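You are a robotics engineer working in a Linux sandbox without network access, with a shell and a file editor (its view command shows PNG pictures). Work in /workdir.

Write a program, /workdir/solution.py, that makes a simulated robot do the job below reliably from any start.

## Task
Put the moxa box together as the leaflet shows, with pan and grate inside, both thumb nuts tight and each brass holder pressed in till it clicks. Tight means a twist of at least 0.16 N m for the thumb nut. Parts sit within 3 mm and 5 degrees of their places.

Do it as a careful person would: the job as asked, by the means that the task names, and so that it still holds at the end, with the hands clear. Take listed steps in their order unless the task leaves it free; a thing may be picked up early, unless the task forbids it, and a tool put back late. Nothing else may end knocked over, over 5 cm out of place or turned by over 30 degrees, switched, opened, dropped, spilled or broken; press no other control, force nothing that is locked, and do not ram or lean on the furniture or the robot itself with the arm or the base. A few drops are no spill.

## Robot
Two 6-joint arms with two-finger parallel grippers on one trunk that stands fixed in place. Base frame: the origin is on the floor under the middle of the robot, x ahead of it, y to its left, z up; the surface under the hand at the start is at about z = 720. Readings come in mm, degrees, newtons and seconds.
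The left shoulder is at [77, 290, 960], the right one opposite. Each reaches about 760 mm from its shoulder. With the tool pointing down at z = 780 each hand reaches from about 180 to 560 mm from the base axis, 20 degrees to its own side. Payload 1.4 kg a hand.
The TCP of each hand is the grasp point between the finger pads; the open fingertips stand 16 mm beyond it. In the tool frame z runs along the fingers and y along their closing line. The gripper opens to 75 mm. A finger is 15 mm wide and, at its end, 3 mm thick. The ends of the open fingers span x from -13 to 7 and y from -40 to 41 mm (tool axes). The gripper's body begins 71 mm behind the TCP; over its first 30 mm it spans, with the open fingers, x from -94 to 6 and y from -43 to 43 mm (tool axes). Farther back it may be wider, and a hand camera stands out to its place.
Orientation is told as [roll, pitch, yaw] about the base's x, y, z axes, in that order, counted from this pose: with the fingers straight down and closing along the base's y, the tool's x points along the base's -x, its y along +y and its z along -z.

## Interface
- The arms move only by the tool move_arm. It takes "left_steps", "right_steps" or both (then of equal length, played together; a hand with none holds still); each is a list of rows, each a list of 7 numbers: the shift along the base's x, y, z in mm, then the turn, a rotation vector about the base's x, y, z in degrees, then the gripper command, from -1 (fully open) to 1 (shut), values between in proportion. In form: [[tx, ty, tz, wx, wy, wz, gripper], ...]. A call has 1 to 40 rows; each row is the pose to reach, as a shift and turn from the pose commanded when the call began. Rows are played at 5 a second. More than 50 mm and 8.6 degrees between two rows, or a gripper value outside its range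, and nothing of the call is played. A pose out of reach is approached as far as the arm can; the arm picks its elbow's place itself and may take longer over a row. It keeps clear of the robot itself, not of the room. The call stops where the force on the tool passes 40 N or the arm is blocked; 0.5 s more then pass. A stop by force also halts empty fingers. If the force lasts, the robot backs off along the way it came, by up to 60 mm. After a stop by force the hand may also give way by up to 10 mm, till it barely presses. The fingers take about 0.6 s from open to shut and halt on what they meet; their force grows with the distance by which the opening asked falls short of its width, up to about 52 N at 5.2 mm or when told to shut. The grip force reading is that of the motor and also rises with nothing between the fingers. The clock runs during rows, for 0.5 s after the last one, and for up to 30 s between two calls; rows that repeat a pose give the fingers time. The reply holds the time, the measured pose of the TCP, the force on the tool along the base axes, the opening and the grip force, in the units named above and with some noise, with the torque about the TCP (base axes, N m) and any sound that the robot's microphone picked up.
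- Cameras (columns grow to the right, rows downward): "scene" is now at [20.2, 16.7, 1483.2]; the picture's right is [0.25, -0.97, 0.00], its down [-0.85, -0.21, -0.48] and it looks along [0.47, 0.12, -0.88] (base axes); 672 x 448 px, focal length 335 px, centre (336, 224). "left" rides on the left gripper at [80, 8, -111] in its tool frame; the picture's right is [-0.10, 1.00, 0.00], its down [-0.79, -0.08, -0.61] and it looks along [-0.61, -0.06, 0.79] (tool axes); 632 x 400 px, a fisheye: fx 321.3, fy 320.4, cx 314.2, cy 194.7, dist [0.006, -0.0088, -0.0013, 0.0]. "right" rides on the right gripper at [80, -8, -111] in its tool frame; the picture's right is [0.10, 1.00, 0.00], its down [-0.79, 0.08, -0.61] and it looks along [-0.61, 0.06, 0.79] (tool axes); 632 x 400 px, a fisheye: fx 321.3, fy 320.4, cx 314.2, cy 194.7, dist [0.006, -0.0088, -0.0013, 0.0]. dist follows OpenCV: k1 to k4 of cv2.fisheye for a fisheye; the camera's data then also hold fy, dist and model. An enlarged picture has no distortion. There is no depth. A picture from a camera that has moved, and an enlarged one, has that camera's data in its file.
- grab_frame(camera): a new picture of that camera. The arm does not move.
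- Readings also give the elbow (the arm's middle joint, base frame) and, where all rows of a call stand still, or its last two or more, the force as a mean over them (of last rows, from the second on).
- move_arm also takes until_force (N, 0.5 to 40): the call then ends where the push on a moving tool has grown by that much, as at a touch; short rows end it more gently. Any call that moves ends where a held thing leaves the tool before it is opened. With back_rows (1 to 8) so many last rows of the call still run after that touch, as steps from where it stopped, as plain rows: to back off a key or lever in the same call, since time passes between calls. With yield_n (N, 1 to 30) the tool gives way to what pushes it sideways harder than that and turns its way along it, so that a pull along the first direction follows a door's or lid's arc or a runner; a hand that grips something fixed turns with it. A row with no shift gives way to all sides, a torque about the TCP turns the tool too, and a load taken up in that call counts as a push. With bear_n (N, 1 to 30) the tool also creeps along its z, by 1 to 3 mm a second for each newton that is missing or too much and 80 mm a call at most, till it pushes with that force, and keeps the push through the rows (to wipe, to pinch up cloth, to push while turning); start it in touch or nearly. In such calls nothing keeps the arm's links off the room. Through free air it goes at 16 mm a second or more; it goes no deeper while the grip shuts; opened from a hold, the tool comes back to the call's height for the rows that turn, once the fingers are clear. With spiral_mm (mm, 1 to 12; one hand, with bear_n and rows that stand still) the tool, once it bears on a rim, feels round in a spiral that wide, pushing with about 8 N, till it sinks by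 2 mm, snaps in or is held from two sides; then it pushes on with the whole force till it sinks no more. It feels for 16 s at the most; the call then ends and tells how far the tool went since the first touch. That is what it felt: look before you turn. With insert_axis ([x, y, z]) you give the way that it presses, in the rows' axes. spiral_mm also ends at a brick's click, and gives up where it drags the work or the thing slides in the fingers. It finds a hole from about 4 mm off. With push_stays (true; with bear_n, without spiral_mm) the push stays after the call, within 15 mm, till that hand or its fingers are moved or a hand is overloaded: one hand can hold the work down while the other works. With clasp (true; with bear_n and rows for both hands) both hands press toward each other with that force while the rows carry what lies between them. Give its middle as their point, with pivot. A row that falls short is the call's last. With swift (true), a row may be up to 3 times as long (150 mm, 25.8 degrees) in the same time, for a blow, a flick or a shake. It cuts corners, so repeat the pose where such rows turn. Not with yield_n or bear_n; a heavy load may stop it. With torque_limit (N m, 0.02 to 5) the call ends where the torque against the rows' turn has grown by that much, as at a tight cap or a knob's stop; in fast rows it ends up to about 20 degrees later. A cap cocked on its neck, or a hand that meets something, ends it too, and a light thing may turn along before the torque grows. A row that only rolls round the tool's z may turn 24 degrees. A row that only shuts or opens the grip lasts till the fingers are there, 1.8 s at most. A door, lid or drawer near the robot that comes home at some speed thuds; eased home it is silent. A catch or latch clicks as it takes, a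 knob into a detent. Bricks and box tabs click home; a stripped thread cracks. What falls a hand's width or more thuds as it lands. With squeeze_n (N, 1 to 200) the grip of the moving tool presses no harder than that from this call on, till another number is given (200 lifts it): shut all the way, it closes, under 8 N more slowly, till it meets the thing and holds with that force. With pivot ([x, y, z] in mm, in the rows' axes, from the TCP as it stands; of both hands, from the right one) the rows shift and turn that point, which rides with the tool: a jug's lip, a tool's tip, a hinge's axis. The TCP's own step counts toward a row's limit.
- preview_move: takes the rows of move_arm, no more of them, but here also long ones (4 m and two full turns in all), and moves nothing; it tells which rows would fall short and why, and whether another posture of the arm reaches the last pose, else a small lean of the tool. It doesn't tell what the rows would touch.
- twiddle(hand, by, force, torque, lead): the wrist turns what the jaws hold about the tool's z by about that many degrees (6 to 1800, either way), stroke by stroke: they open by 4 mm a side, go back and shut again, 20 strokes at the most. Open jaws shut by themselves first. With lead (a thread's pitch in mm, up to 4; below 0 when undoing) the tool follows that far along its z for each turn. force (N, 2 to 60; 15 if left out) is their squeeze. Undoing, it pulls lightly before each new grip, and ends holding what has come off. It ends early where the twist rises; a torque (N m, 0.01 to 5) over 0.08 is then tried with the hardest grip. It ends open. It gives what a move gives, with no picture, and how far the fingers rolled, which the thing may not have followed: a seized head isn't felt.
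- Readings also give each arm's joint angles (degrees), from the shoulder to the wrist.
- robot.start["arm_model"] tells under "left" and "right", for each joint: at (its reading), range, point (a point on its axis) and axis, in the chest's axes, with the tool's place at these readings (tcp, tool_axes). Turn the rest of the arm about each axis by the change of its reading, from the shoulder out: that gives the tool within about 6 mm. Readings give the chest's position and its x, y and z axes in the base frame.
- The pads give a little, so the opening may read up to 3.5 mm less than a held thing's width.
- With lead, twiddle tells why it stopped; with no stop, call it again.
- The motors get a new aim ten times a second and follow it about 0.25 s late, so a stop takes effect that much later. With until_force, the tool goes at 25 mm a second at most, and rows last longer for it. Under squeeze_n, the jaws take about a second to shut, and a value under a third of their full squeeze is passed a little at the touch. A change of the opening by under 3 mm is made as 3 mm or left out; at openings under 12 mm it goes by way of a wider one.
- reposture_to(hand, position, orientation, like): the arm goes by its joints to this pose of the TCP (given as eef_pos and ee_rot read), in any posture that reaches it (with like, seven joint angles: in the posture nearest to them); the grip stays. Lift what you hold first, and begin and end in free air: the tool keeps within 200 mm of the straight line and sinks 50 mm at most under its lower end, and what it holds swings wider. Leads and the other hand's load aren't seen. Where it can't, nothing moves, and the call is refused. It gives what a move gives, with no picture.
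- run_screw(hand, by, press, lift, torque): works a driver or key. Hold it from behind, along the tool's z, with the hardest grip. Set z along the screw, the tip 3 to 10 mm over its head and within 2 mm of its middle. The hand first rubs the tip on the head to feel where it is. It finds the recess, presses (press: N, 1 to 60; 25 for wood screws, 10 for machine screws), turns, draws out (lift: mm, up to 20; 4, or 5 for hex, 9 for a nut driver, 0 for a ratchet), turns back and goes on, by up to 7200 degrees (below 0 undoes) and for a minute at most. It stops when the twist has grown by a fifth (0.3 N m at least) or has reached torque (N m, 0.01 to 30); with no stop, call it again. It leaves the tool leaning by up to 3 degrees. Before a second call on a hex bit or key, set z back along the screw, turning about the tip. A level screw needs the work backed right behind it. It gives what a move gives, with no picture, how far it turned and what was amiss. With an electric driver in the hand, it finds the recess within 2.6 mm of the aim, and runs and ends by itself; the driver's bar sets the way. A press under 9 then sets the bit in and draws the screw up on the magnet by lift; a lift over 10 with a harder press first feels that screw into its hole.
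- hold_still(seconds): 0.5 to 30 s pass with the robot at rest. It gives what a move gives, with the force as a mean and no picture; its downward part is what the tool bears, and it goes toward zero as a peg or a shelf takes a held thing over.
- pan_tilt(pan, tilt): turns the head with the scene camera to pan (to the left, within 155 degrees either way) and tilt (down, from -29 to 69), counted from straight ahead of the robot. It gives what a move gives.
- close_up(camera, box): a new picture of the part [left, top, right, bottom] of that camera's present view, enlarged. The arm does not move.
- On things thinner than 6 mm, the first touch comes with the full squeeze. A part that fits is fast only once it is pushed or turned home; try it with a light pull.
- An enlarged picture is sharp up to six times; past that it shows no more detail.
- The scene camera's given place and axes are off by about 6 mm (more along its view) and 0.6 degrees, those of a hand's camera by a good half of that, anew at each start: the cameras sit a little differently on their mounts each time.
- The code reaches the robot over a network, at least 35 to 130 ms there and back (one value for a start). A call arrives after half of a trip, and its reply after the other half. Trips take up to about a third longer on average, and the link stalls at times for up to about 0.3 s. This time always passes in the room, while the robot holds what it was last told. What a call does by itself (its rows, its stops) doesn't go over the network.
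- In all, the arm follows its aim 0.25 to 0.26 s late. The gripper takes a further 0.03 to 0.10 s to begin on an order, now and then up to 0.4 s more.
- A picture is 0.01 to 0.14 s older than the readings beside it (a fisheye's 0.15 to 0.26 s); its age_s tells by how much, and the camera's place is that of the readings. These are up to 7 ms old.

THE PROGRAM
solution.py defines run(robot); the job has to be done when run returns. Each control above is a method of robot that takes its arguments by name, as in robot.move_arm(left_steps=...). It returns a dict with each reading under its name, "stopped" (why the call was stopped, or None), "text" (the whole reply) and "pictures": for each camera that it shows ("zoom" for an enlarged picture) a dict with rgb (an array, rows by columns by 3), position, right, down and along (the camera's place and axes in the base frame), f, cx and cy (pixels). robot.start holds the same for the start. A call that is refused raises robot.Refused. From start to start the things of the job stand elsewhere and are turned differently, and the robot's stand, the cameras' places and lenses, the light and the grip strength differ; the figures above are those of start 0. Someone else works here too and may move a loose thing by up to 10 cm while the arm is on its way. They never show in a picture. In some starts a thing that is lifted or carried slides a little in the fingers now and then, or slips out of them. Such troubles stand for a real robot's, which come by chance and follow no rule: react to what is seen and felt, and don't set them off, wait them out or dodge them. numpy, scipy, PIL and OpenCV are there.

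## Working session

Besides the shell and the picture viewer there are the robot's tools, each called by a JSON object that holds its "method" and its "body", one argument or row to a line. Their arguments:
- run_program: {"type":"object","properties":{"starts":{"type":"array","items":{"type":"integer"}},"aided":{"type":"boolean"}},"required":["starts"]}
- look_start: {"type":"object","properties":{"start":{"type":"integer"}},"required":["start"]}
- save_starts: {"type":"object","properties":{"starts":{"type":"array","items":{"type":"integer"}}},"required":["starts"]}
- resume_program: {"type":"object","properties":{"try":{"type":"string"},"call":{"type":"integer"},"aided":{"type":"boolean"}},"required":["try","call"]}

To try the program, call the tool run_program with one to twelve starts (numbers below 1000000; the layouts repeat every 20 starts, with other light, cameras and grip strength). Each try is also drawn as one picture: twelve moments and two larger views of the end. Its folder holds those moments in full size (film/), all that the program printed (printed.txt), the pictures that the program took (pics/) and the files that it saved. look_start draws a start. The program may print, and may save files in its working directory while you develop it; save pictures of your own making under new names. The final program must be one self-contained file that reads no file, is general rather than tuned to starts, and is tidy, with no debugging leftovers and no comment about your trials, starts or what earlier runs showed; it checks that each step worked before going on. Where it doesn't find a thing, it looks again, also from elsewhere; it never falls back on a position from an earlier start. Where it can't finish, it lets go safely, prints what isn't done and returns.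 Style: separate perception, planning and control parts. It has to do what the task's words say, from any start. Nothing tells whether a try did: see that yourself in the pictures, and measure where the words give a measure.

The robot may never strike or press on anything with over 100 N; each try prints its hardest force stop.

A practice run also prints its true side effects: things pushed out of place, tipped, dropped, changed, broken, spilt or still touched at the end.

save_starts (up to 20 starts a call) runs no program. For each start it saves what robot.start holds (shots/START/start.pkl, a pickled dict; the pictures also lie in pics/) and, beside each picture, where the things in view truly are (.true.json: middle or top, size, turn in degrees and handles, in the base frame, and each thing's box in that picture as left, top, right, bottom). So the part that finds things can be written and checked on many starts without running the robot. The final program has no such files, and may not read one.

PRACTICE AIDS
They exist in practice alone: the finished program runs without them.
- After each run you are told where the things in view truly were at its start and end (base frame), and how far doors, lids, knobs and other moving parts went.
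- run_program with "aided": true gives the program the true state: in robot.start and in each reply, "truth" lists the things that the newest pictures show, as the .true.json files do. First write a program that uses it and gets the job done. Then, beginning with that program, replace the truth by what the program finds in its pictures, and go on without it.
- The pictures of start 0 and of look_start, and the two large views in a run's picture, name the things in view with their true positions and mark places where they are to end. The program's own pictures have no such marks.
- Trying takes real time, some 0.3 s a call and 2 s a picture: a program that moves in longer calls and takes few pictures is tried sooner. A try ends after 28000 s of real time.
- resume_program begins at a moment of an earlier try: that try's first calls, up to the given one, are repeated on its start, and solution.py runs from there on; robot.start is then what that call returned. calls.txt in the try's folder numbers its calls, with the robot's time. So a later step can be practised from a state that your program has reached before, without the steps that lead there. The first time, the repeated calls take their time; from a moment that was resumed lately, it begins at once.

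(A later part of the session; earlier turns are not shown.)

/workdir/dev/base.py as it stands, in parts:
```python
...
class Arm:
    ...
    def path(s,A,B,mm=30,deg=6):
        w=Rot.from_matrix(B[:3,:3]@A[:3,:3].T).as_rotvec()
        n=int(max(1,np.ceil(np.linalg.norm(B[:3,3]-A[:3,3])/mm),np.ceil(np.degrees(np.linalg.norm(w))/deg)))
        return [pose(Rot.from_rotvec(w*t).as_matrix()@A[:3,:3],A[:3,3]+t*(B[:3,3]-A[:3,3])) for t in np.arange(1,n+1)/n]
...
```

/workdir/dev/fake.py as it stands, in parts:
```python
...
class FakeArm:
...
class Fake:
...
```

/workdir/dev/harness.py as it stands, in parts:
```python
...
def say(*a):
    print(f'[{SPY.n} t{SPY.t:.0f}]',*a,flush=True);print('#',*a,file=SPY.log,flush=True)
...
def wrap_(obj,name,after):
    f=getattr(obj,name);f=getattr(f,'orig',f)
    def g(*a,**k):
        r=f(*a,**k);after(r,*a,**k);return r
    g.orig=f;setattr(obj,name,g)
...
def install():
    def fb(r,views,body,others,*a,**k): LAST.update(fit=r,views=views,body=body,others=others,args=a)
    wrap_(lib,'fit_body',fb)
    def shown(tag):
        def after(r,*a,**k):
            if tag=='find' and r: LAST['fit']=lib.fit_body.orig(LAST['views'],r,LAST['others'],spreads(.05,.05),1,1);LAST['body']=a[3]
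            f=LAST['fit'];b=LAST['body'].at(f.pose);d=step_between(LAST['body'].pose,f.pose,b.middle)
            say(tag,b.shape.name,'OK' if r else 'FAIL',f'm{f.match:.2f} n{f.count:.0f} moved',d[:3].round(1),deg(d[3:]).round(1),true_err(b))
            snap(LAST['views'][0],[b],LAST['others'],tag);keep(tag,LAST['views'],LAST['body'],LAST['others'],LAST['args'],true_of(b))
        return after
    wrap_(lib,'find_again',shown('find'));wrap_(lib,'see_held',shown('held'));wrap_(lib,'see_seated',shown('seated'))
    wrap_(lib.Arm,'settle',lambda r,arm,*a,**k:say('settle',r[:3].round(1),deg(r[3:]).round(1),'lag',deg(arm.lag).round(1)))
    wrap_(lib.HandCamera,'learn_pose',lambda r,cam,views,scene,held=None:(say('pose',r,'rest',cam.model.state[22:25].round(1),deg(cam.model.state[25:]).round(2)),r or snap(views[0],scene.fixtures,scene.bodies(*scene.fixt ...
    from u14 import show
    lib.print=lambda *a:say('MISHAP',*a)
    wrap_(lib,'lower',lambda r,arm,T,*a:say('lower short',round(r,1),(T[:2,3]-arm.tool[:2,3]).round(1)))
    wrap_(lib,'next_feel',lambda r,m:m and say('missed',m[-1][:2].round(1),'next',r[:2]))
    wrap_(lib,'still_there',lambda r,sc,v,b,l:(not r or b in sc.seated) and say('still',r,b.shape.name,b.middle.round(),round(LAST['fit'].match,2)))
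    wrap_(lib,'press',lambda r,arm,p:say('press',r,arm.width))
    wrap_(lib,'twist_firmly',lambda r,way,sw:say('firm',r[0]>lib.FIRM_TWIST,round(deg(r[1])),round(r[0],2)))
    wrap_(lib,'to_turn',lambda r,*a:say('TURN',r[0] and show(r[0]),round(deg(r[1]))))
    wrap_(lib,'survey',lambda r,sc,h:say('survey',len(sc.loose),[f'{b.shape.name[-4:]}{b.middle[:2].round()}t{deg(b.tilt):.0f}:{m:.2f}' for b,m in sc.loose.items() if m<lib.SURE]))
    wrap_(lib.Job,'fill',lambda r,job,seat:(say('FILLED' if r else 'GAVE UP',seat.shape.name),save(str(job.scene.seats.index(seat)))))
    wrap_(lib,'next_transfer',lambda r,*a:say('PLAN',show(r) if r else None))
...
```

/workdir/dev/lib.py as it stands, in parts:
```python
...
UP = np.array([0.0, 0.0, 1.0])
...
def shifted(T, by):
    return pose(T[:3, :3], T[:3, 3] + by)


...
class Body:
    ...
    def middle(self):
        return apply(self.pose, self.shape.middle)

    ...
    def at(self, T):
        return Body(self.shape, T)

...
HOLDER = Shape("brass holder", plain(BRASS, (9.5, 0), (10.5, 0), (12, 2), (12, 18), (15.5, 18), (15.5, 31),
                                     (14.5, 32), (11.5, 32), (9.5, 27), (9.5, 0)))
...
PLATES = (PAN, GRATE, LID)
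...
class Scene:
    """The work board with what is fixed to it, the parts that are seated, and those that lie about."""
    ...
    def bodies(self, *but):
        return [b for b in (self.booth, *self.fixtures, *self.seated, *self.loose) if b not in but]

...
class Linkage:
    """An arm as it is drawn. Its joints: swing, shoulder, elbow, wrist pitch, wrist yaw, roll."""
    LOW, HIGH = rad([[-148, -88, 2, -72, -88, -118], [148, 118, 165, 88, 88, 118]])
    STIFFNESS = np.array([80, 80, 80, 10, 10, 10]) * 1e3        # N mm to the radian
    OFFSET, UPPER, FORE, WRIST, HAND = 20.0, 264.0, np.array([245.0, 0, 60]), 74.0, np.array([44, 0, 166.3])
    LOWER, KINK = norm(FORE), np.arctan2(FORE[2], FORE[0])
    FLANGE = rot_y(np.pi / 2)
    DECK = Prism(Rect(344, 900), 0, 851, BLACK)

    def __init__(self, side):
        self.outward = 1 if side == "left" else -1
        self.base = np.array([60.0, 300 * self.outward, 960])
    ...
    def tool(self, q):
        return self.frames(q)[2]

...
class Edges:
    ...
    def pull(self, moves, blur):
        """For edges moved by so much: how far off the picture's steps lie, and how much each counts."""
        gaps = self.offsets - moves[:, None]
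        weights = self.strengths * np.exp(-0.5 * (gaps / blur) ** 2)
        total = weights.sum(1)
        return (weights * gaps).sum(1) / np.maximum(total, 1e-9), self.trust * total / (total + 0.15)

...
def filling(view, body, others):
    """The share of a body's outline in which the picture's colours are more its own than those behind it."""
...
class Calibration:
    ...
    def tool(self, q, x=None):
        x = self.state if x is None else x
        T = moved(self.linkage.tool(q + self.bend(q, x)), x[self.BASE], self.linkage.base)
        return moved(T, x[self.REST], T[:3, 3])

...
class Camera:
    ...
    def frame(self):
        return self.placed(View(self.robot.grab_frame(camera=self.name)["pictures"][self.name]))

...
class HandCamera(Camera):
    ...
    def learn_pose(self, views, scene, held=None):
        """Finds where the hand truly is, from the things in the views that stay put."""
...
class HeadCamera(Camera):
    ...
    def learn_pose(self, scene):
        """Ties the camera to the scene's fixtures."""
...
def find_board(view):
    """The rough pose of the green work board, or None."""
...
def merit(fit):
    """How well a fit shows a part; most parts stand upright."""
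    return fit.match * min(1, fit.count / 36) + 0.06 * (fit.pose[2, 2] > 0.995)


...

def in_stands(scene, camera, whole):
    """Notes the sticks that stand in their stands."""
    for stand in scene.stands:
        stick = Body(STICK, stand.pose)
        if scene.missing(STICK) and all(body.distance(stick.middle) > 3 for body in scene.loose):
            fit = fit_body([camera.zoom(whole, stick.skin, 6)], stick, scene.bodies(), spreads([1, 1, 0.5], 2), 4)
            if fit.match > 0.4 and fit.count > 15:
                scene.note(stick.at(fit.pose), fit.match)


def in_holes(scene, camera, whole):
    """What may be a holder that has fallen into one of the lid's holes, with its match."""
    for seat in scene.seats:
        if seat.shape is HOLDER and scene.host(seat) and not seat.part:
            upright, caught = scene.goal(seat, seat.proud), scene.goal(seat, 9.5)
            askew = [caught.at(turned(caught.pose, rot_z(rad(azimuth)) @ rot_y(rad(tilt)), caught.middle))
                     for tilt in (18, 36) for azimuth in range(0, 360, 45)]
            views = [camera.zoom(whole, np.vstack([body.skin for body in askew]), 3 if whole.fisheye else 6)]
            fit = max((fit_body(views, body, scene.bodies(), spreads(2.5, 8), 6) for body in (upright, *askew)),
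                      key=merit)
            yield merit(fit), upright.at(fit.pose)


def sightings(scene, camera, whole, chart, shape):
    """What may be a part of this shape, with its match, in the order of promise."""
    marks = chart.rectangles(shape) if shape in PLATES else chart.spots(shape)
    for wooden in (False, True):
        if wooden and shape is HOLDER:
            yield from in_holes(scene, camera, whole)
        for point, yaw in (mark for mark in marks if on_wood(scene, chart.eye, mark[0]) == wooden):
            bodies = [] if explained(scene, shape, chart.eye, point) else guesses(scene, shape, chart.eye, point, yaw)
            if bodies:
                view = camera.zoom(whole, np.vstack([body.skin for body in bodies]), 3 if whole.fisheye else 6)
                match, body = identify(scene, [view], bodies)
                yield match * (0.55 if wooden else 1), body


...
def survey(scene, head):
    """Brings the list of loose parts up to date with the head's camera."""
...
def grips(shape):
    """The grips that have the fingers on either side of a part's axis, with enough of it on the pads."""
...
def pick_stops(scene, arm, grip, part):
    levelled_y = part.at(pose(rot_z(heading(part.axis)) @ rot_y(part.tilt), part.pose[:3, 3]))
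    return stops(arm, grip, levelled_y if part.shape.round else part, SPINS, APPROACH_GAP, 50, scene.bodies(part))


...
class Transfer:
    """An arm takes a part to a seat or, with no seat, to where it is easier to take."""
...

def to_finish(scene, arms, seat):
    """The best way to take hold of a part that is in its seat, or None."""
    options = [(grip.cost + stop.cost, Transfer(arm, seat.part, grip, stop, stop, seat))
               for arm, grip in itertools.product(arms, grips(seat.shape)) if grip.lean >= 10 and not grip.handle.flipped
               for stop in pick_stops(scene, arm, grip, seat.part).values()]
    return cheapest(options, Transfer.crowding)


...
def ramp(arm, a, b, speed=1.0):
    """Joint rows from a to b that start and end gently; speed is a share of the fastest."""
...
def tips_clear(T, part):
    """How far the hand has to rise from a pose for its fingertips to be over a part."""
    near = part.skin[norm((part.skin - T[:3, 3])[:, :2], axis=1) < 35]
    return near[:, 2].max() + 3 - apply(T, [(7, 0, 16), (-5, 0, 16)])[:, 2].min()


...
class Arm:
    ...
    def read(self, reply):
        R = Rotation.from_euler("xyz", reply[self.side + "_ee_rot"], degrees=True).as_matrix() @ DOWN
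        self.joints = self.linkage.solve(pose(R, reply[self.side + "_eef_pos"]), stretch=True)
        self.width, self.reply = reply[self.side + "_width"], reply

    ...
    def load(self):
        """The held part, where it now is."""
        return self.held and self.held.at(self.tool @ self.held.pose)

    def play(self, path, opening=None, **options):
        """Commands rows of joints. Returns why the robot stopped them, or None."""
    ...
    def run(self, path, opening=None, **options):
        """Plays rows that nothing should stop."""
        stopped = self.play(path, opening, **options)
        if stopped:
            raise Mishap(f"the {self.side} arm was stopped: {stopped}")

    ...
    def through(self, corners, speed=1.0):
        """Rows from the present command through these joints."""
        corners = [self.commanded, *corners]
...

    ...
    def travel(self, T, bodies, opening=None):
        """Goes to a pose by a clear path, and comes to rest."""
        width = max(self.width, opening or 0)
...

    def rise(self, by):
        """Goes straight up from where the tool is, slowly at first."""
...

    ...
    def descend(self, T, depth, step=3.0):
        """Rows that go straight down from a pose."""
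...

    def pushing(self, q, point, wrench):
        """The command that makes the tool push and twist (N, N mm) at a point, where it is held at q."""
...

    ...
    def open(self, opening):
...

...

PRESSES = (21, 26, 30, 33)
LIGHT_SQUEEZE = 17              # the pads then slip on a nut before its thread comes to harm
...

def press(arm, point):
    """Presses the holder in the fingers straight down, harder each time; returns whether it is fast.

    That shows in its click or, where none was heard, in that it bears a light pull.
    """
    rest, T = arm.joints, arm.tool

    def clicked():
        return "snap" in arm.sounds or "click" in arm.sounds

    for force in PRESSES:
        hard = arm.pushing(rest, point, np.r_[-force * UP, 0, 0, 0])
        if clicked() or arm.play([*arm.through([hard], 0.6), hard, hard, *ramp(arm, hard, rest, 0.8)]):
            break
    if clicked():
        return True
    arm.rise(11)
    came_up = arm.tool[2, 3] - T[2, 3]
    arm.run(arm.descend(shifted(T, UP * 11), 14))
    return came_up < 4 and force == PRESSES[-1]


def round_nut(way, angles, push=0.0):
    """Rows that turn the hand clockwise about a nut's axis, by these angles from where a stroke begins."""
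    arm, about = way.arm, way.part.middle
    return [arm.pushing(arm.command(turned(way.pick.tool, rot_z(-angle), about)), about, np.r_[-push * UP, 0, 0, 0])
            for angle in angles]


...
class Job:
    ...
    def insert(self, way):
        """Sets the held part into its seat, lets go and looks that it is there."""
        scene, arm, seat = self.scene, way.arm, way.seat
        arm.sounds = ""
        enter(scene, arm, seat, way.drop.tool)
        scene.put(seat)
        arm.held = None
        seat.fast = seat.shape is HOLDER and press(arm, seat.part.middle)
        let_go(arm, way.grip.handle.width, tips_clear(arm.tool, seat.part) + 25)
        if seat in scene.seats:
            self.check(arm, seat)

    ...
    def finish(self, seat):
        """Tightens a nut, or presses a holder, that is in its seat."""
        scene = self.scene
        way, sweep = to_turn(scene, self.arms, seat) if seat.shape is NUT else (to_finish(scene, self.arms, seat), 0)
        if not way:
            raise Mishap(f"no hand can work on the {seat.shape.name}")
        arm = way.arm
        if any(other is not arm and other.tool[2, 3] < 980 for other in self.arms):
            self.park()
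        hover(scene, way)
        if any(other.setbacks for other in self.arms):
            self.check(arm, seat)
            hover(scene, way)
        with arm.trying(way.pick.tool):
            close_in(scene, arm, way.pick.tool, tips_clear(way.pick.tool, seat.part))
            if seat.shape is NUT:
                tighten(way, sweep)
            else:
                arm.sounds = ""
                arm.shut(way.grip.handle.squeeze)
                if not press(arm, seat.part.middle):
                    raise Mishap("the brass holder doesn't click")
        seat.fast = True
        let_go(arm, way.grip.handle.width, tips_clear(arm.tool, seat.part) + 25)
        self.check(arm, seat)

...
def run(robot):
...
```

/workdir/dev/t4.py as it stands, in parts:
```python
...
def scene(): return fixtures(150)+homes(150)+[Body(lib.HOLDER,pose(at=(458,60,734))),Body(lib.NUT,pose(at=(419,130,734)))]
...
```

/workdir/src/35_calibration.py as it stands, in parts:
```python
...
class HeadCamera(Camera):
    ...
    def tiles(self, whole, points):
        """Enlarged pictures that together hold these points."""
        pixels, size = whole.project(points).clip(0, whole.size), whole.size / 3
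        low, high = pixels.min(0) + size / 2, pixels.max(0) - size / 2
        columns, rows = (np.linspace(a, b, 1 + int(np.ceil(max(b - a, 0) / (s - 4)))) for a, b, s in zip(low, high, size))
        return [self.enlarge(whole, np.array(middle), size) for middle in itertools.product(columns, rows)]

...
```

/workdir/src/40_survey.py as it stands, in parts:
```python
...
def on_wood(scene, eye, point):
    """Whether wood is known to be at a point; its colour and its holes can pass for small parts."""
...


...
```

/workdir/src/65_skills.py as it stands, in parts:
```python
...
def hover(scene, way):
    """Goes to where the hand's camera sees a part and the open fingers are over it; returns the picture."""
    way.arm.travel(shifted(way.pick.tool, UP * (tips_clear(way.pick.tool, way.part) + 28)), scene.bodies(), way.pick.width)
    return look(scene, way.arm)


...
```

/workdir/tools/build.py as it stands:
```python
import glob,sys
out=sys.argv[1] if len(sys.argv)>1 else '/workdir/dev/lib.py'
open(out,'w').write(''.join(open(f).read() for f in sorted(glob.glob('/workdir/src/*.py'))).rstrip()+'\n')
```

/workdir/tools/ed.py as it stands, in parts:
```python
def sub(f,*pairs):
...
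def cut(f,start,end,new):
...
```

```bash
cd /workdir && cat tools/ed.py dev/replay.py dev/u6.py dev/u22.py; cat dev/brief.sh dev/story.sh; ls runs | tail -20
```

```text
def sub(f,*pairs):
    f='/workdir/'+f;s=open(f).read()
    for a,b in zip(pairs[::2],pairs[1::2]):
        assert s.count(a)==1,(f,a,s.count(a));s=s.replace(a,b)
    open(f,'w').write(s)
def cut(f,start,end,new):
    f='/workdir/'+f;s=open(f).read();assert s.count(start)==1,(start,s.count(start));a=s.index(start);b=s.index(end,a+1) if end else len(s)
    open(f,'w').write(s[:a]+new+s[b:])
"""offline head survey on the pictures of an earlier run"""
from fake import *
sys.path.insert(0,'/workdir/tools');from pic import pics
import u14
def replay(run,call,filled,y0=150):
    m=pics(run);c=min(k for k in m if k>=call and m[k].endswith('scene.png'))
    lg={'frame':loadpic(m[c]),'tiles':[]}
    while m.get(c+1,'').endswith('zoom.png'): c+=1;lg['tiles'].append((None,loadpic(m[c])))
    R=Fake(lg);arms=[]
    for a in u14.ARMS:
        a.joints=a.linkage.solve(parking(y0,a.side));a.tool=a.linkage.tool(a.joints);arms.append(a)
    head=HeadCamera(R,arms);sc=Scene(find_board(head.frame()))
    for i in filled: sc.seats[i].fast=i>4;sc.put(sc.seats[i])
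    head.learn_pose(sc);return sc,head
def logged():
    f=getattr(lib.sightings,'orig',lib.sightings)
    def g(scene,camera,whole,chart,shape):
        for m,b in f(scene,camera,whole,chart,shape):
            W=pose(at=(488,150,720))@inv(scene.pose)
            print('   ',shape.name,apply(W,b.middle).round(),'t%.0f m%.2f'%(deg(b.tilt),m),'fill %.2f'%filling(camera.zoom(whole,b.skin,6),b,scene.bodies()));yield m,b
    g.orig=f;lib.sightings=g
CASES=[('030_start5',205,[1,2,3],'nut on lid 553,209'),('030_start15',205,[1,2,3],'nut on lid'),('030_start9',458,[1,2,3],'nut on lid'),
 ('030_start5',654,[1,2,3,4,5,6],'holder upright at 395,20; holes empty'),('030_start5',735,[1,2,3,4,5,6,7],'hole empty'),('030_start5',901,[1,2,3,4,5,6,7],'cocked 532,115 t39'),
 ('030_start9',609,[1,2,3,4,5,6],'cocked 534,190 t37'),('029_start15',906,[2,5,6,7],'cocked 535,112 t19'),
 ('030_start9',1278,[1,2,3,4,5,6,7,8,9,10,11],'stick on lid 560,118'),('030_start15',959,[1,2,3,4,5,6,7,8,9,10,11],'stick on lid 565,111'),('030_start5',1440,[1,2,3,4,5,6,7,9],'stick 491,-94')]
if __name__=='__main__':
    logged()
    for k in map(int,sys.argv[1:]) if sys.argv[1:] else range(len(CASES)):
        run,call,filled,what=CASES[k];print(k,run,call,what);sc,head=replay(run,call,filled);t=time.time();survey(sc,head)
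        print('  =>',[f'{b.shape.name[-4:]}{b.middle.round()}t{deg(b.tilt):.0f}:{m:.2f}' for b,m in sc.loose.items() if m<SURE or b.middle[2]>790],len(sc.loose),'%.0fs'%(time.time()-t))
from fake import *
import glob
for f in sorted(glob.glob('runs/009_*/log.pkl')):
    if len(sys.argv)>1 and f.split('start')[1].split('/')[0] not in sys.argv[1:]: continue
    lg=pickle.load(open(f,'rb'));R=Fake(lg);arms=[FakeArm(s,lg['parked']) for s in('left','right')]
    import lib as L_;_i=L_.__dict__.setdefault("_i",L_.identify);ms=[];L_.identify=lambda *a:(lambda r:(ms.append(f"{r[1].shape.name[-3:]}{r[0]:.2f}"),r)[1])(_i(*a))
    t=time.time();head=HeadCamera(R,arms);T=find_board(head.frame());sc=Scene(T);ok=head.learn_pose(sc);t1=time.time()
    survey(sc,head);t2=time.time();n=R.n;survey(sc,head)
    print(f[5:16],ok,(T[:3,3]-[488,lg['y0'],720]).round(1),f'{t1-t:.1f} {t2-t1:.1f} {time.time()-t2:.1f}s',n,R.n-n,len(sc.loose),*compare(sc,lg['truth'],lg['y0'])," ".join(ms),sep=" | ")
import sys,glob; sys.path.insert(0,'/workdir/dev')
import harness as H
from util import *
import collections
res=collections.defaultdict(list)
for f in sorted(glob.glob('/workdir/runs/0[23][06-9]*/fits/*find*')):
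    try: views,body,others,args,tr=H.unkeep(f)
    except Exception as e: continue
    if body.shape in PLATES or not tr: continue
    fit=fit_body(views,body,others,spreads(3,4),5);b=body.at(fit.pose);real=norm(tr[0]-b.middle)<8
    if fit.match<.3: continue
    s=filling(views[0],b,others);res[b.shape.name,real].append(s)
    if not real or s<.7: print(f[14:],b.shape.name,real,'m%.2f n%.0f tilt%.0f fill %.2f'%(fit.match,fit.count,deg(b.tilt),s))
for k,v in res.items(): print(k,len(v),np.percentile(v,[0,5,25,50,100]).round(2))
#!/bin/bash
# brief.sh RUN : the unusual lines of each start
for d in /workdir/runs/$1*; do echo "=== $(basename $d) $(grep -c '' $d/printed.txt) lines; $(grep -E 'RESULT' $d/printed.txt)"; grep -E "MISHAP|DROPPED|TRUTH|missed|GAVE|firm|FAIL|CRASH|press False|still False|PLAN None|board az|pose False|Error" $d/printed.txt | cut -c1-150; grep -h "heard" $d/calls.log | grep -v "heard: snap" | awk '{print "   call",$1,$2,$(NF-1),$NF}'; done
#!/bin/bash
# story.sh RUNDIR FROM TO : plans, drops, mishaps, with repeats folded
awk -F'[][ ]' -v a=${2:-0} -v b=${3:-99999} '$2>=a && $2<=b' /workdir/runs/$1/printed.txt | grep -E "MISHAP|DROPPED|TRUTH|GAVE|FAIL|CRASH|press False|PLAN [lr]|FILLED|find " | grep -v "forced drop" | sed -E 's/ moved \[[^]]*\] \[[^]]*\]//; s/ yaw.*//; s/ +/ /g' | awk '{k=$0; sub(/^\[[0-9]+ t[0-9]+\] /,"",k); if (k!=p) print; p=k}' | cut -c1-${W:-150}
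026_start90
027_start24
027_start25
027_start27
027_start28
027_start29
027_start34
027_start35
027_start36
027_start37
027_start39
028_start28
029_start15
029_start5
029_start7
029_start9
030_start15
030_start5
030_start7
030_start9
```

```bash
cd /workdir && cat dev/presses.py; python3 dev/presses.py 027 030 025 2>&1 | tail -80
```

```text
import sys,glob,re
for d in sorted(sum((glob.glob(f'/workdir/runs/{r}_*') for r in sys.argv[1:]),[])):
    L=open(d+'/calls.log').read().split('\n');out=[]
    for i,l in enumerate(L):
        if l.startswith('# press'):
            j=i-1;calls=[]
            while not L[j].startswith('#'): calls.append(L[j]);j-=1
            calls=calls[::-1]
            rot=[float(x) for x in re.findall(r'\[([^\]]*)\]',calls[0])[1].split(',')]
            snap=[k for k,c in enumerate(calls) if 'snap' in c or 'click' in c]
            out.append(f"{calls[0].split()[2][0]}{-rot[1]:.0f}:{'s'+str(snap[0]+1) if snap else l.split()[2].upper()}{'b' if any('blocked' in c for c in calls) else ''}")
    print(d.split('/')[-1],*out)
025_start0 l31:s1 l50:s1 l51:s1 l50:s1
025_start1 r57:s1 l28:s1 r58:s1 r67:s1
025_start13
025_start2 l35:s1 l46:s1 l24:s1 l25:s1
027_start24 l56:s1 r56:s3b l54:s4b r31:s2
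027_start25
027_start27 l59:s2 l56:s1 l11:s1 l20:s1
027_start28 l34:s1 l42:s1 r55:s1 l25:s1
027_start29 l32:s1 l27:s1 l27:s1 l56:FALSEb r56:s3
027_start34 l24:s1 l25:s1 l29:s1 l24:s1
027_start35 l32:s1 l38:s1 l53:s3 r53:s2
027_start36 l57:s2 l25:s1 l30:s1 r57:s2
027_start37 r54:s1 l34:s1 r37:s1 r54:s4b
027_start39 l36:s1 l28:s2 l22:s2 l59:s1
030_start15 r55:s1 l56:s2 l60:s2 l59:TRUEb
030_start5 l55:FALSEb l36:s4 l56:FALSE l31:s3 l12:s1
030_start7 l34:s3 l32:s1 l50:s3 r38:s1
030_start9 l35:s3 l30:s3 r56:s4 r55:s4
```

```bash
cd /workdir && for r in 030_start15 030_start5 027_start29; do echo == $r; grep -n "^# press" runs/$r/calls.log; done; awk '/^# press/{n++} {a[NR]=$0} /^# press/&&n==4{for(i=NR-9;i<=NR+3;i++)print a[i]}' runs/030_start15/calls.log | cut -c1-260; echo; awk '/^# press/{n++} {a[NR]=$0} /^# press/&&n<=3{for(i=NR-8;i<=NR;i++)print a[i]; print ""}' runs/030_start5/calls.log | cut -c1-260
```

```text
== 030_start15
662:# press True 29.6
740:# press True 27.8
814:# press True 27.5
978:# press True 27.5
== 030_start5
677:# press False 27.9
703:# press True 29.4
788:# press False 27.9
811:# press True 27.6
967:# press True 28.8
== 027_start29
417:# press True 29.6
461:# press True 29.3
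537:# press True 29.6
585:# press False 27.7
624:# press True 29.3
705 t1039.7 left 6 {} [524.2, 109.7, 831.7] [0.4, -58.7, -18.1] F [-1.0, -1.1, 1.6] M [0.08, 0.14, 0.08] w 27.5 60.3 
706 t1040.4 left 1 {} [524.4, 109.8, 831.2] [0.4, -58.8, -18.1] F [-1.5, -0.8, 1.3] M [0.04, 0.13, -0.01] w 27.5 59.6 
# lower short 0.5 [-2.9  0.6]
707 t1044.4 left 17 {} [524.5, 108.4, 831.0] [0.4, -58.8, -18.1] F [0.6, -0.8, 1.8] M [0.05, 0.18, 0.04] w 27.5 60.0 
708 t1049.0 left 20 {} [525.2, 110.1, 830.8] [0.5, -59.1, -18.3] F [0.1, 0.4, 1.0] M [0.06, 0.17, 0.02] w 27.5 59.7 
709 t1054.1 left 23 {} [524.9, 109.7, 830.9] [0.4, -59.5, -18.1] F [-0.8, 1.2, 2.2] M [0.08, 0.11, 0.0] w 27.5 60.3 
710 t1057.5 left 25 {} [525.0, 108.3, 831.1] [0.6, -60.5, -18.6] F [-1.7, 1.9, 2.9] M [0.04, 0.08, 0.0] w 27.5 59.3 stopped in row 15 (left hand): the arm was blocked; the commanded pose is now the measured one stops so far: 1 stopped in row 15 (left hand): th
711 t1059.1 left 5 {} [524.8, 109.1, 830.4] [0.9, -58.2, -18.9] F [3.6, -1.0, -0.2] M [0.0, -0.06, 0.0] w 27.5 59.5  stops so far: 1
712 t1060.7 left 5 {} [526.4, 109.6, 828.6] [0.2, -57.3, -17.9] F [-2.1, 0.6, 5.4] M [0.06, -0.01, 0.06] w 27.5 59.8  stops so far: 1
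# press True 27.5




502 t724.7 left 6 {} [592.2, 112.9, 823.2] [-1.4, -55.6, -13.5] F [-1.8, 0.3, 1.6] M [0.0, 0.09, 0.03] w 27.9 56.3 
503 t725.6 left 1 {} [592.2, 113.1, 823.1] [-1.4, -55.7, -13.5] F [-0.4, 0.1, 2.3] M [0.04, 0.14, 0.05] w 27.9 57.6 
# lower short -0.1 [-3.   0.4]
504 t730.0 left 19 {} [592.5, 112.7, 823.1] [-1.4, -55.4, -14.0] F [-2.9, 1.5, 0.5] M [0.04, 0.03, 0.01] w 27.9 57.0 
505 t735.1 left 22 {} [592.4, 110.6, 823.5] [-1.2, -56.0, -14.0] F [1.9, -0.6, -0.4] M [0.03, 0.06, -0.02] w 27.9 56.9 
506 t738.7 left 25 {} [592.3, 108.9, 822.6] [1.1, -57.6, -17.4] F [-2.3, 1.6, 2.8] M [0.0, 0.06, 0.04] w 27.9 56.6 stopped in row 16 (left hand): the arm was blocked (hand on something outside); the commanded pose is now the measured one stops so far: 1 stoppe
507 t740.4 left 5 {} [591.7, 111.0, 822.7] [1.5, -55.3, -17.6] F [2.4, -1.2, -1.2] M [0.03, -0.03, 0.01] w 27.9 57.2  stops so far: 1
508 t742.0 left 5 {} [592.6, 112.3, 821.5] [-1.7, -54.4, -13.4] F [-0.6, 0.5, 3.2] M [0.0, 0.04, -0.05] w 27.9 57.1  stops so far: 1
# press False 27.9

521 grab_frame {'camera': 'left'}
# pose True rest [ 1.5 -1.7 -0.2] [ 0.18  0.17 -0.02]
522 t765.7 left 13 {} [594.1, 107.3, 841.2] [1.4, -35.8, 13.6] F [0.0, -0.3, 0.4] M [0.01, 0.01, 0.03] w 42.8 0.0  stops so far: 1
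# settle [-0.2  0.4 -0.5] [-0.1  0.3  0. ] lag [ 0.1  0.3  0.1 -0.2 -0.2 -0.1]
523 t767.4 left 5 {} [594.0, 107.8, 826.3] [1.4, -35.7, 13.7] F [0.9, -0.8, -0.2] M [-0.02, -0.02, 0.02] w 42.8 0.0  stops so far: 1
524 t768.8 left 3 {'squeeze_n': 200} [594.1, 107.7, 826.0] [1.5, -35.5, 13.6] F [-0.3, -0.5, 0.1] M [0.01, -0.01, -0.02] w 29.4 57.3  stops so far: 1
525 t772.7 left 15 {} [594.2, 108.1, 826.8] [1.5, -35.6, 13.7] F [3.1, -1.8, -0.3] M [0.03, 0.01, 0.0] w 29.4 57.1  stops so far: 1
526 t776.7 left 17 {} [593.8, 108.3, 824.8] [1.5, -35.6, 13.6] F [-3.8, 0.6, 0.0] M [0.0, -0.1, 0.01] w 29.4 56.9  heard: snap stops so far: 1
# press True 29.4

582 t878.8 left 2 {} [590.2, 184.1, 823.1] [-0.4, -55.6, 31.0] F [0.3, -0.1, 1.3] M [-0.03, 0.11, 0.04] w 27.9 56.5  stops so far: 1
# lower short 0.6 [-3.5 -1.2]
583 t882.6 left 16 {} [590.5, 183.4, 823.0] [-0.3, -55.5, 30.6] F [0.3, -0.5, 1.1] M [-0.07, 0.17, 0.01] w 27.9 56.7  stops so far: 1
584 t887.0 left 18 {} [590.0, 182.5, 823.6] [-0.3, -55.5, 30.7] F [2.4, -0.7, -1.1] M [0.04, 0.12, 0.0] w 27.9 56.9  stops so far: 1
585 t891.6 left 20 {} [589.8, 182.2, 823.2] [-0.3, -55.4, 30.6] F [-0.2, 0.4, -0.8] M [0.0, 0.04, 0.02] w 27.9 56.7  stops so far: 1
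586 t896.6 left 22 {} [591.0, 184.4, 823.2] [-0.3, -55.7, 30.7] F [1.0, -0.1, -0.3] M [-0.03, 0.04, -0.01] w 27.9 56.9  stops so far: 1
587 t898.5 left 6 {} [589.7, 184.9, 829.3] [0.1, -55.3, 30.4] F [0.6, -0.4, -1.0] M [0.03, -0.01, -0.01] w 27.9 56.7  stops so far: 1
588 t900.1 left 5 {} [590.7, 184.4, 822.3] [-1.1, -55.4, 31.6] F [-0.6, -0.3, 1.8] M [0.02, 0.09, -0.04] w 27.9 56.2  stops so far: 1
# press False 27.9
```

```bash
cd /workdir && cat > /tmp/e1.py <<'EOF'
import sys; sys.path.insert(0,'/workdir/tools')
from ed import *
sub('src/20_kit.py','#','#') if 0 else None
sub('src/25_robot.py','STIFFNESS = np.array([80, 80, 80, 10, 10, 10]) * 1e3','STIFFNESS = np.array([80, 70, 80, 9, 10, 10]) * 1e3')
cut('src/65_skills.py','def press(arm, point):','def round_nut(','''def press(arm, point, forces):
    """Presses the holder in the fingers straight down, harder each time; returns whether it has clicked."""
    rest = arm.joints

    def clicked():
        return "snap" in arm.sounds or "click" in arm.sounds

    for force in forces:
        hard = arm.pushing(rest, point, np.r_[-force * UP, 0, 0, 0])
        if clicked() or arm.play([*arm.through([hard], 0.6), hard, hard, *ramp(arm, hard, rest, 0.8)]):
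            break
    return clicked()


def bears_pull(arm):
    """Whether what is in the fingers stays down under a light pull. After a stop, no pull can be dosed."""
    if arm.adrift:
        return False
    T = arm.tool
    arm.rise(11)
    came_up = arm.tool[2, 3] - T[2, 3]
    arm.run(arm.descend(shifted(T, UP * 11), 14))
    return came_up < 4


''')
sub('src/65_skills.py','PRESSES = (21, 26, 30, 33)','FIRST_PRESSES, HARDER_PRESSES = (20, 24, 28), (22, 27, 31, 34, 37)')
sub('src/70_job.py','press(arm, seat.part.middle)\n        let_go','press(arm, seat.part.middle, FIRST_PRESSES)\n        let_go',
 'if not press(arm, seat.part.middle):','if not press(arm, seat.part.middle, HARDER_PRESSES) and not bears_pull(arm):')
sub('src/50_planning.py','''    """The best way to take hold of a part that is in its seat, or None."""
    options = [(grip.cost + stop.cost, Transfer(arm, seat.part, grip, stop, stop, seat))
               for arm, grip in itertools.product(arms, grips(seat.shape)) if grip.lean >= 10 and not grip.handle.flipped
               for stop in pick_stops(scene, arm, grip, seat.part).values()]
''','''    """The best hold on a holder in its seat, or None; the less the hand leans, the harder it can press."""
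    usable = [grip for grip in grips(HOLDER) if grip.lean >= 10 and not grip.handle.flipped]
    options = [(grip.cost + stop.cost + 0.04 * grip.lean, Transfer(arm, seat.part, grip, stop, stop, seat))
               for arm, grip in itertools.product(arms, usable)
               for stop in pick_stops(scene, arm, grip, seat.part).values()]
''','def to_finish(','def to_press(')
sub('src/70_job.py','to_finish(','to_press(')
sub('src/40_survey.py','''def in_stands(''','''def credit(scene, view, body):
    """From 0 to 1, how far the colours within a small part's outline bear out what its edges suggest."""
    return 1.0 if body.shape in PLATES else min(filling(view, body, scene.bodies()) / 0.3, 1.0)


def in_stands(''',
'yield merit(fit), upright.at(fit.pose)','yield merit(fit) * credit(scene, views[0], upright.at(fit.pose)), upright.at(fit.pose)',
'yield match * (0.55 if wooden else 1), body','yield match * credit(scene, view, body) * (0.55 if wooden and shape in PLATES else 1), body')
sub('dev/harness.py',"lambda r,arm,p:say('press',r,arm.width))","lambda r,arm,p,f:say('press',r,arm.width));wrap_(lib,'bears_pull',lambda r,arm:say('MISHAP pull',r))")
EOF
python3 /tmp/e1.py && python3 tools/build.py && grep -rn "to_finish" dev/*.py | grep -v lib.py; time python3 dev/replay.py 2>&1 | tail -90
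```

```text
0 030_start5 205 nut on lid 553,209
    pan [388. 340. 742.] t0 m0.97 fill 0.99
    brass holder [ 413. -185.  750.] t1 m0.80 fill 0.69
    brass holder [534.  -2. 750.] t1 m0.84 fill 0.56
    brass holder [ 300. -281.  736.] t1 m0.76 fill 0.60
    brass holder [ 296. -105.  737.] t176 m0.39 fill 0.30
    brass holder [603. 110. 813.] t47 m0.00 fill 0.00
    brass holder [604. 190. 812.] t44 m0.00 fill 0.00
    brass holder [537. 189. 813.] t15 m0.00 fill 0.00
    brass holder [535. 111. 817.] t10 m0.00 fill 0.00
    brass holder [660. 120. 736.] t0 m0.06 fill 0.50
    brass holder [660. 208. 736.] t0 m0.06 fill 0.50
    thumb nut [ 450. -194.  748.] t45 m0.00 fill 0.01
    thumb nut [551. 214. 813.] t1 m0.91 fill 0.90
  => ['lder[ 295. -113.  737.]t176:0.39', ' nut[549. 206. 813.]t1:0.91'] 10 6s
1 030_start15 205 nut on lid
    pan [388. 341. 742.] t1 m0.97 fill 0.99
    brass holder [ 361. -253.  750.] t0 m0.79 fill 0.83
    brass holder [ 530. -215.  750.] t0 m0.85 fill 0.86
    brass holder [553.  12. 750.] t1 m0.79 fill 0.67
    brass holder [343.  62. 750.] t1 m0.56 fill 0.39
    brass holder [605. 109. 812.] t45 m0.00 fill 0.00
    brass holder [602. 189. 813.] t51 m0.00 fill 0.00
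    brass holder [536. 190. 816.] t9 m0.00 fill 0.00
    brass holder [537. 111. 815.] t8 m0.00 fill 0.00
    brass holder [590. 102. 820.] t67 m0.00 fill 0.00
    brass holder [594. 179. 819.] t90 m0.00 fill 0.00
    thumb nut [ 341. -260.  749.] t57 m0.07 fill 0.09
    thumb nut [529. 216. 813.] t1 m0.92 fill 0.81
  => ['lder[326.  58. 750.]t1:0.56', ' nut[510. 214. 813.]t1:0.92'] 10 7s
2 030_start9 458 nut on lid
    pan [387. 340. 743.] t0 m0.92 fill 1.00
    brass holder [ 426. -272.  750.] t0 m0.78 fill 0.66
    brass holder [455.  67. 750.] t1 m0.64 fill 0.56
    brass holder [ 341. -156.  750.] t1 m0.46 fill 0.43
    brass holder [383. -15. 750.] t0 m0.44 fill 0.46
    brass holder [605. 110. 809.] t50 m0.00 fill 0.00
    brass holder [605. 190. 809.] t50 m0.00 fill 0.00
    brass holder [537. 191. 815.] t8 m0.00 fill 0.00
    brass holder [536. 111. 816.] t6 m0.00 fill 0.00
    brass holder [644. 117. 758.] t0 m0.06 fill 0.50
    brass holder [658. 208. 736.] t0 m0.06 fill 0.50
    thumb nut [630. 256. 743.] t0 m0.58 fill 0.92
  => ['tick[476. -58. 779.]t0:0.61', 'tick[ 476. -121.  779.]t0:0.63', 'tick[ 476. -184.  779.]t1:0.61', 'lder[453.  65. 750.]t1:0.64', 'lder[ 338. -158.  750.]t1:0.46', 'lder[380. -17. 750.]t0:0.44', ' nut[629. 253. 743.]t0:0.58'] 10 6s
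3 030_start5 654 holder upright at 395,20; holes empty
    pan [388. 341. 742.] t1 m0.98 fill 0.99
    brass holder [394.  28. 750.] t1 m0.62 fill 0.48
    brass holder [ 291. -103.  736.] t1 m0.65 fill 0.37
    brass holder [536. 193. 815.] t10 m0.00 fill 0.00
    brass holder [535. 113. 810.] t26 m0.00 fill 0.00
  => ['lder[392.  20. 750.]t1:0.62'] 7 3s
4 030_start5 735 hole empty
    pan [388. 341. 742.] t0 m0.98 fill 0.99
    brass holder [ 291. -103.  736.] t1 m0.65 fill 0.37
  => [] 6 1s
5 030_start5 901 cocked 532,115 t39
    pan [388. 341. 742.] t0 m0.98 fill 0.99
    brass holder [531. 116. 812.] t39 m0.75 fill 0.47
  => ['lder[529. 108. 812.]t39:0.75'] 6 1s
6 030_start9 609 cocked 534,190 t37
    pan [388. 341. 743.] t0 m0.91 fill 1.00
    brass holder [ 426. -271.  750.] t0 m0.78 fill 0.64
    brass holder [533. 193. 809.] t42 m0.34 fill 0.43
    brass holder [535. 111. 815.] t10 m0.00 fill 0.00
    brass holder [517. 195. 820.] t1 m0.48 fill 0.35
  => ['tick[476. -58. 779.]t0:0.65', 'tick[ 476. -121.  779.]t0:0.64', 'tick[ 476. -184.  779.]t1:0.61', 'lder[515. 192. 820.]t1:0.48'] 7 3s
7 029_start15 906 cocked 535,112 t19
    grate [393. 501. 742.] t0 m0.93 fill 0.90
    pan [388. 341. 743.] t0 m0.98 fill 0.99
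    brass holder [537. 113. 810.] t18 m0.81 fill 0.67
    thumb nut [554.  69. 813.] t1 m0.85 fill 0.63
    thumb nut [560. 216. 813.] t1 m0.89 fill 0.76
  => ['lder[519. 111. 810.]t18:0.81', ' nut[537.  67. 813.]t1:0.85', ' nut[541. 214. 813.]t1:0.89'] 9 3s
8 030_start9 1278 stick on lid 560,118
    pan [388. 341. 743.] t0 m0.92 fill 1.00
    moxa stick [560. 119. 813.] t90 m0.80 fill 0.98
  => ['tick[558. 116. 813.]t90:0.80'] 2 2s
9 030_start15 959 stick on lid 565,111
    pan [388. 341. 742.] t1 m0.98 fill 0.99
    moxa stick [565. 112. 813.] t90 m0.74 fill 0.86
  => ['tick[547. 110. 813.]t90:0.74'] 2 2s
10 030_start5 1440 stick 491,-94
    pan [388. 341. 742.] t0 m0.98 fill 1.00
    brass holder [538. 115. 810.] t38 m0.78 fill 0.47
    moxa stick [ 360. -374.  728.] t90 m0.52 fill 0.82
    moxa stick [ 360. -374.  729.] t90 m0.55 fill 0.86
    moxa stick [513. -83. 747.] t75 m0.57 fill 0.93
    moxa stick [472. -42. 770.] t81 m0.10 fill 0.29
    moxa stick [644. 203. 788.] t177 m0.55 fill 0.89
  => ['lder[537. 108. 810.]t38:0.78', 'tick[512. -90. 747.]t75:0.57', 'tick[ 359. -381.  729.]t90:0.55', 'tick[642. 196. 788.]t177:0.55'] 5 4s
real	0m45.546s
user	0m51.079s
sys	0m0.424s
```

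```bash
cd /workdir && time python3 dev/u6.py 2>&1 | cut -c1-330; awk 'length>120{print FILENAME": "FNR": "length}' src/*.py
```

```text
009_start0/ | True | [ 3.7 -4.2  0. ] | 0.8 3.9 0.4s | 26 | 7 | 13 | lid0.98 ate0.94 pan0.99 der0.90 der0.70 der0.72 der0.85 nut0.83 nut0.86
009_start1/ | True | [-10.6  -0.1   0. ] | 0.8 3.9 0.4s | 26 | 7 | 13 | lid0.99 ate0.92 pan0.93 der0.91 der0.89 der0.83 der0.78 nut0.83 nut0.85
009_start11 | True | [-8.1  2.4  0. ] | 0.3 4.9 2.0s | 26 | 10 | 13 | brass holder [335.0, -246.0, 750.0] t0: [ 7.  -6.6 -0.6] t63 h138 | lid0.99 ate0.89 pan1.00 der0.91 der0.82 der0.79 der0.47 der0.34 der0.34 nut0.93 nut0.92 der0.47 der0.34 der0.34
009_start12 | True | [-19.7  -4.5   0. ] | 0.4 5.0 1.9s | 26 | 10 | 13 | lid0.99 ate0.92 pan0.72 der0.84 der0.80 der0.70 der0.61 der0.37 der0.35 nut0.90 nut0.92 der0.61 der0.37 der0.35
009_start13 | True | [-13.1  -0.2   0. ] | 0.7 3.8 0.4s | 26 | 7 | 13 | lid0.99 ate0.92 pan0.79 der0.85 der0.67 der0.70 der0.78 nut0.88 nut0.86
009_start14 | True | [-12.1  -4.5   0. ] | 0.3 4.6 1.6s | 24 | 8 | 13 | lid0.99 ate0.94 pan0.79 der0.76 der0.65 der0.73 der0.68 der0.06 der0.37 nut0.93 nut0.94 der0.65 der0.06 der0.37
009_start17 | True | [-5.7  2.5  0. ] | 0.3 3.8 0.4s | 24 | 7 | 13 | lid0.99 ate0.96 pan0.96 der0.86 der0.79 der0.81 der0.80 nut0.93 nut0.79
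009_start18 | True | [  6.  -16.6   0. ] | 0.3 3.8 0.3s | 22 | 5 | 13 | lid0.99 ate0.90 pan1.00 der0.87 der0.72 der0.78 der0.66 nut0.92 nut0.91
009_start2/ | True | [1.9 3.9 0. ] | 0.4 6.4 3.7s | 28 | 14 | 13 | thumb nut [314.0, 210.0, 734.0] t40: [-1.9 -0.7  0. ] t108 h41 | lid0.98 ate0.89 pan1.00 der0.77 der0.76 der0.54 der0.56 der0.42 der0.40 nut0.53 nut0.90 nut0.18 nut0.82 nut0.85 nut0.84 der0.54 der0.56 der0.42 der0.40 nut0.53 nut0.18 nut0.82 nut0.85 nut0.84
009_start3/ | True | [2.6 2.2 0. ] | 0.3 4.8 2.1s | 24 | 9 | 13 | lid0.99 ate0.90 pan0.96 der0.82 der0.77 der0.61 der0.61 der0.41 der0.37 nut0.84 nut0.91 der0.61 der0.61 der0.41 der0.37
009_start4/ | True | [-7.3 -7.8  0. ] | 0.4 5.1 1.8s | 26 | 11 | 13 | brass holder [534.0, -243.0, 750.0] t0: [ 5.  -2.  -1.3] t75 h169 | lid0.98 ate0.94 pan0.92 der0.82 der0.80 der0.45 der0.67 der0.34 der0.25 nut0.85 nut0.88 der0.45 der0.34 der0.25
009_start6/ | True | [ 8.6 11.8  0. ] | 0.3 4.8 1.8s | 25 | 8 | 13 | lid0.98 ate0.90 pan1.00 der0.71 der0.71 der0.67 der0.45 der0.38 der0.32 nut0.24 nut0.89 nut0.91 der0.45 der0.38 der0.32
src/35_calibration.py: 160: 122
src/65_skills.py: 28: 123
real	1m19.907s
user	1m28.767s
sys	0m0.552s
```

```bash
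cd /workdir && cat > dev/u23.py <<'EOF'
from fake import *
import glob, lib as L_
f0=L_.credit
def cr(scene,view,body):
    r=f0(scene,view,body)
    if body.shape not in PLATES: print('   ',body.shape.name,body.middle.round(),'t%.0f'%deg(body.tilt),'fill %.2f'%filling(view,body,scene.bodies()))
    return r
L_.credit=cr
_i=L_.identify
def idn(*a):
    r=_i(*a);print('m%.2f'%r[0],end='');return r
L_.identify=idn
for f in sorted(glob.glob('runs/009_*/log.pkl')):
    if len(sys.argv)>1 and f.split('start')[1].split('/')[0] not in sys.argv[1:]: continue
    lg=pickle.load(open(f,'rb'));R=Fake(lg);arms=[FakeArm(s,lg['parked']) for s in('left','right')]
    head=HeadCamera(R,arms);T=find_board(head.frame());sc=Scene(T);ok=head.learn_pose(sc);print(f)
    survey(sc,head)
    print([(t['name'],t['centre'],t['tilt']) for t in lg['truth'] if 'nut' in t['name'] or 'lid' in t['name']])
EOF
python3 dev/u23.py 2
```

```text
runs/009_start2/log.pkl
m0.98m0.89m1.00m0.77    brass holder [475.  43. 750.] t1 fill 0.55
m0.76    brass holder [ 304. -226.  736.] t1 fill 0.70
m0.54    brass holder [335.  50. 750.] t1 fill 0.30
m0.56    brass holder [310. 132. 736.] t1 fill 0.31
m0.42    brass holder [638. 262. 757.] t86 fill 0.00
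m0.40    brass holder [638. 173. 757.] t86 fill 0.00
m0.53    thumb nut [314. 213. 734.] t108 fill 1.00
m0.90    thumb nut [367. 231. 743.] t1 fill 0.97
m0.18    thumb nut [384. 395. 767.] t57 fill 0.00
m0.82    thumb nut [508. 491. 743.] t0 fill 0.02
m0.85    thumb nut [573. 491. 743.] t0 fill 0.02
m0.84    thumb nut [574. 412. 743.] t0 fill 0.02
[('moxa box lid', [543.0, 450.0, 752.0], 0), ('thumb nut', [365.0, 227.0, 743.0], 0), ('thumb nut', [314.0, 210.0, 734.0], 40)]
```

```bash
cd /workdir && cat > /tmp/e2.py <<'EOF'
import sys; sys.path.insert(0,'/workdir/tools')
from ed import *
sub('src/35_calibration.py','''        columns, rows = (np.linspace(a, b, 1 + int(np.ceil(max(b - a, 0) / (s - 4)))) for a, b, s in zip(low, high, size))
''','''        counts = 1 + np.ceil(np.maximum(high - low, 0) / (size - 4)).astype(int)
        columns, rows = map(np.linspace, low, high, counts)
''')
sub('src/65_skills.py','''    way.arm.travel(shifted(way.pick.tool, UP * (tips_clear(way.pick.tool, way.part) + 28)), scene.bodies(), way.pick.width)
''','''    above = shifted(way.pick.tool, UP * (tips_clear(way.pick.tool, way.part) + 28))
    way.arm.travel(above, scene.bodies(), way.pick.width)
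''')
cut('src/40_survey.py','def credit(','def in_stands(','''def credit(scene, view, body):
    """From 0 to 1, how far what its edges suggest is borne out by a part's colours, or by a plate's place."""
    if body.shape in PLATES:
        return 0.55 if on_wood(scene, view.eye, body.middle) else 1.0
    return np.clip((filling(view, body, scene.bodies()) - 0.05) / 0.2, 0, 1)


''')
sub('src/40_survey.py',' * (0.55 if wooden and shape in PLATES else 1), body',', body')
EOF
python3 /tmp/e2.py && python3 tools/build.py && python3 dev/u6.py 0 2 12| cut -c1-300 && python3 tools/build.py solution.py && wc solution.py && python3 -c "import ast;ast.parse(open('solution.py').read())"
```

```text
009_start0/ | True | [ 3.7 -4.2  0. ] | 0.8 4.3 0.4s | 26 | 7 | 13 | lid0.98 ate0.94 pan0.99 der0.90 der0.70 der0.72 der0.85 nut0.83 nut0.86
009_start12 | True | [-19.7  -4.5   0. ] | 0.4 5.3 2.0s | 26 | 10 | 13 | lid0.99 ate0.92 pan0.72 der0.84 der0.80 der0.70 der0.61 der0.37 der0.35 nut0.90 nut0.92 der0.61 der0.37 der0.35
009_start2/ | True | [1.9 3.9 0. ] | 0.3 6.5 3.8s | 28 | 14 | 13 | thumb nut [314.0, 210.0, 734.0] t40: [-1.9 -0.7  0. ] t108 h41 | lid0.98 ate0.89 pan1.00 der0.77 der0.76 der0.54 der0.56 der0.42 der0.40 nut0.53 nut0.90 nut0.18 nut0.82 nut0.85 nut0.84 der0.54 der0.56 der0.42 der0.40 nut0.53 nut0.18 
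  2463  14677 116664 solution.py
```

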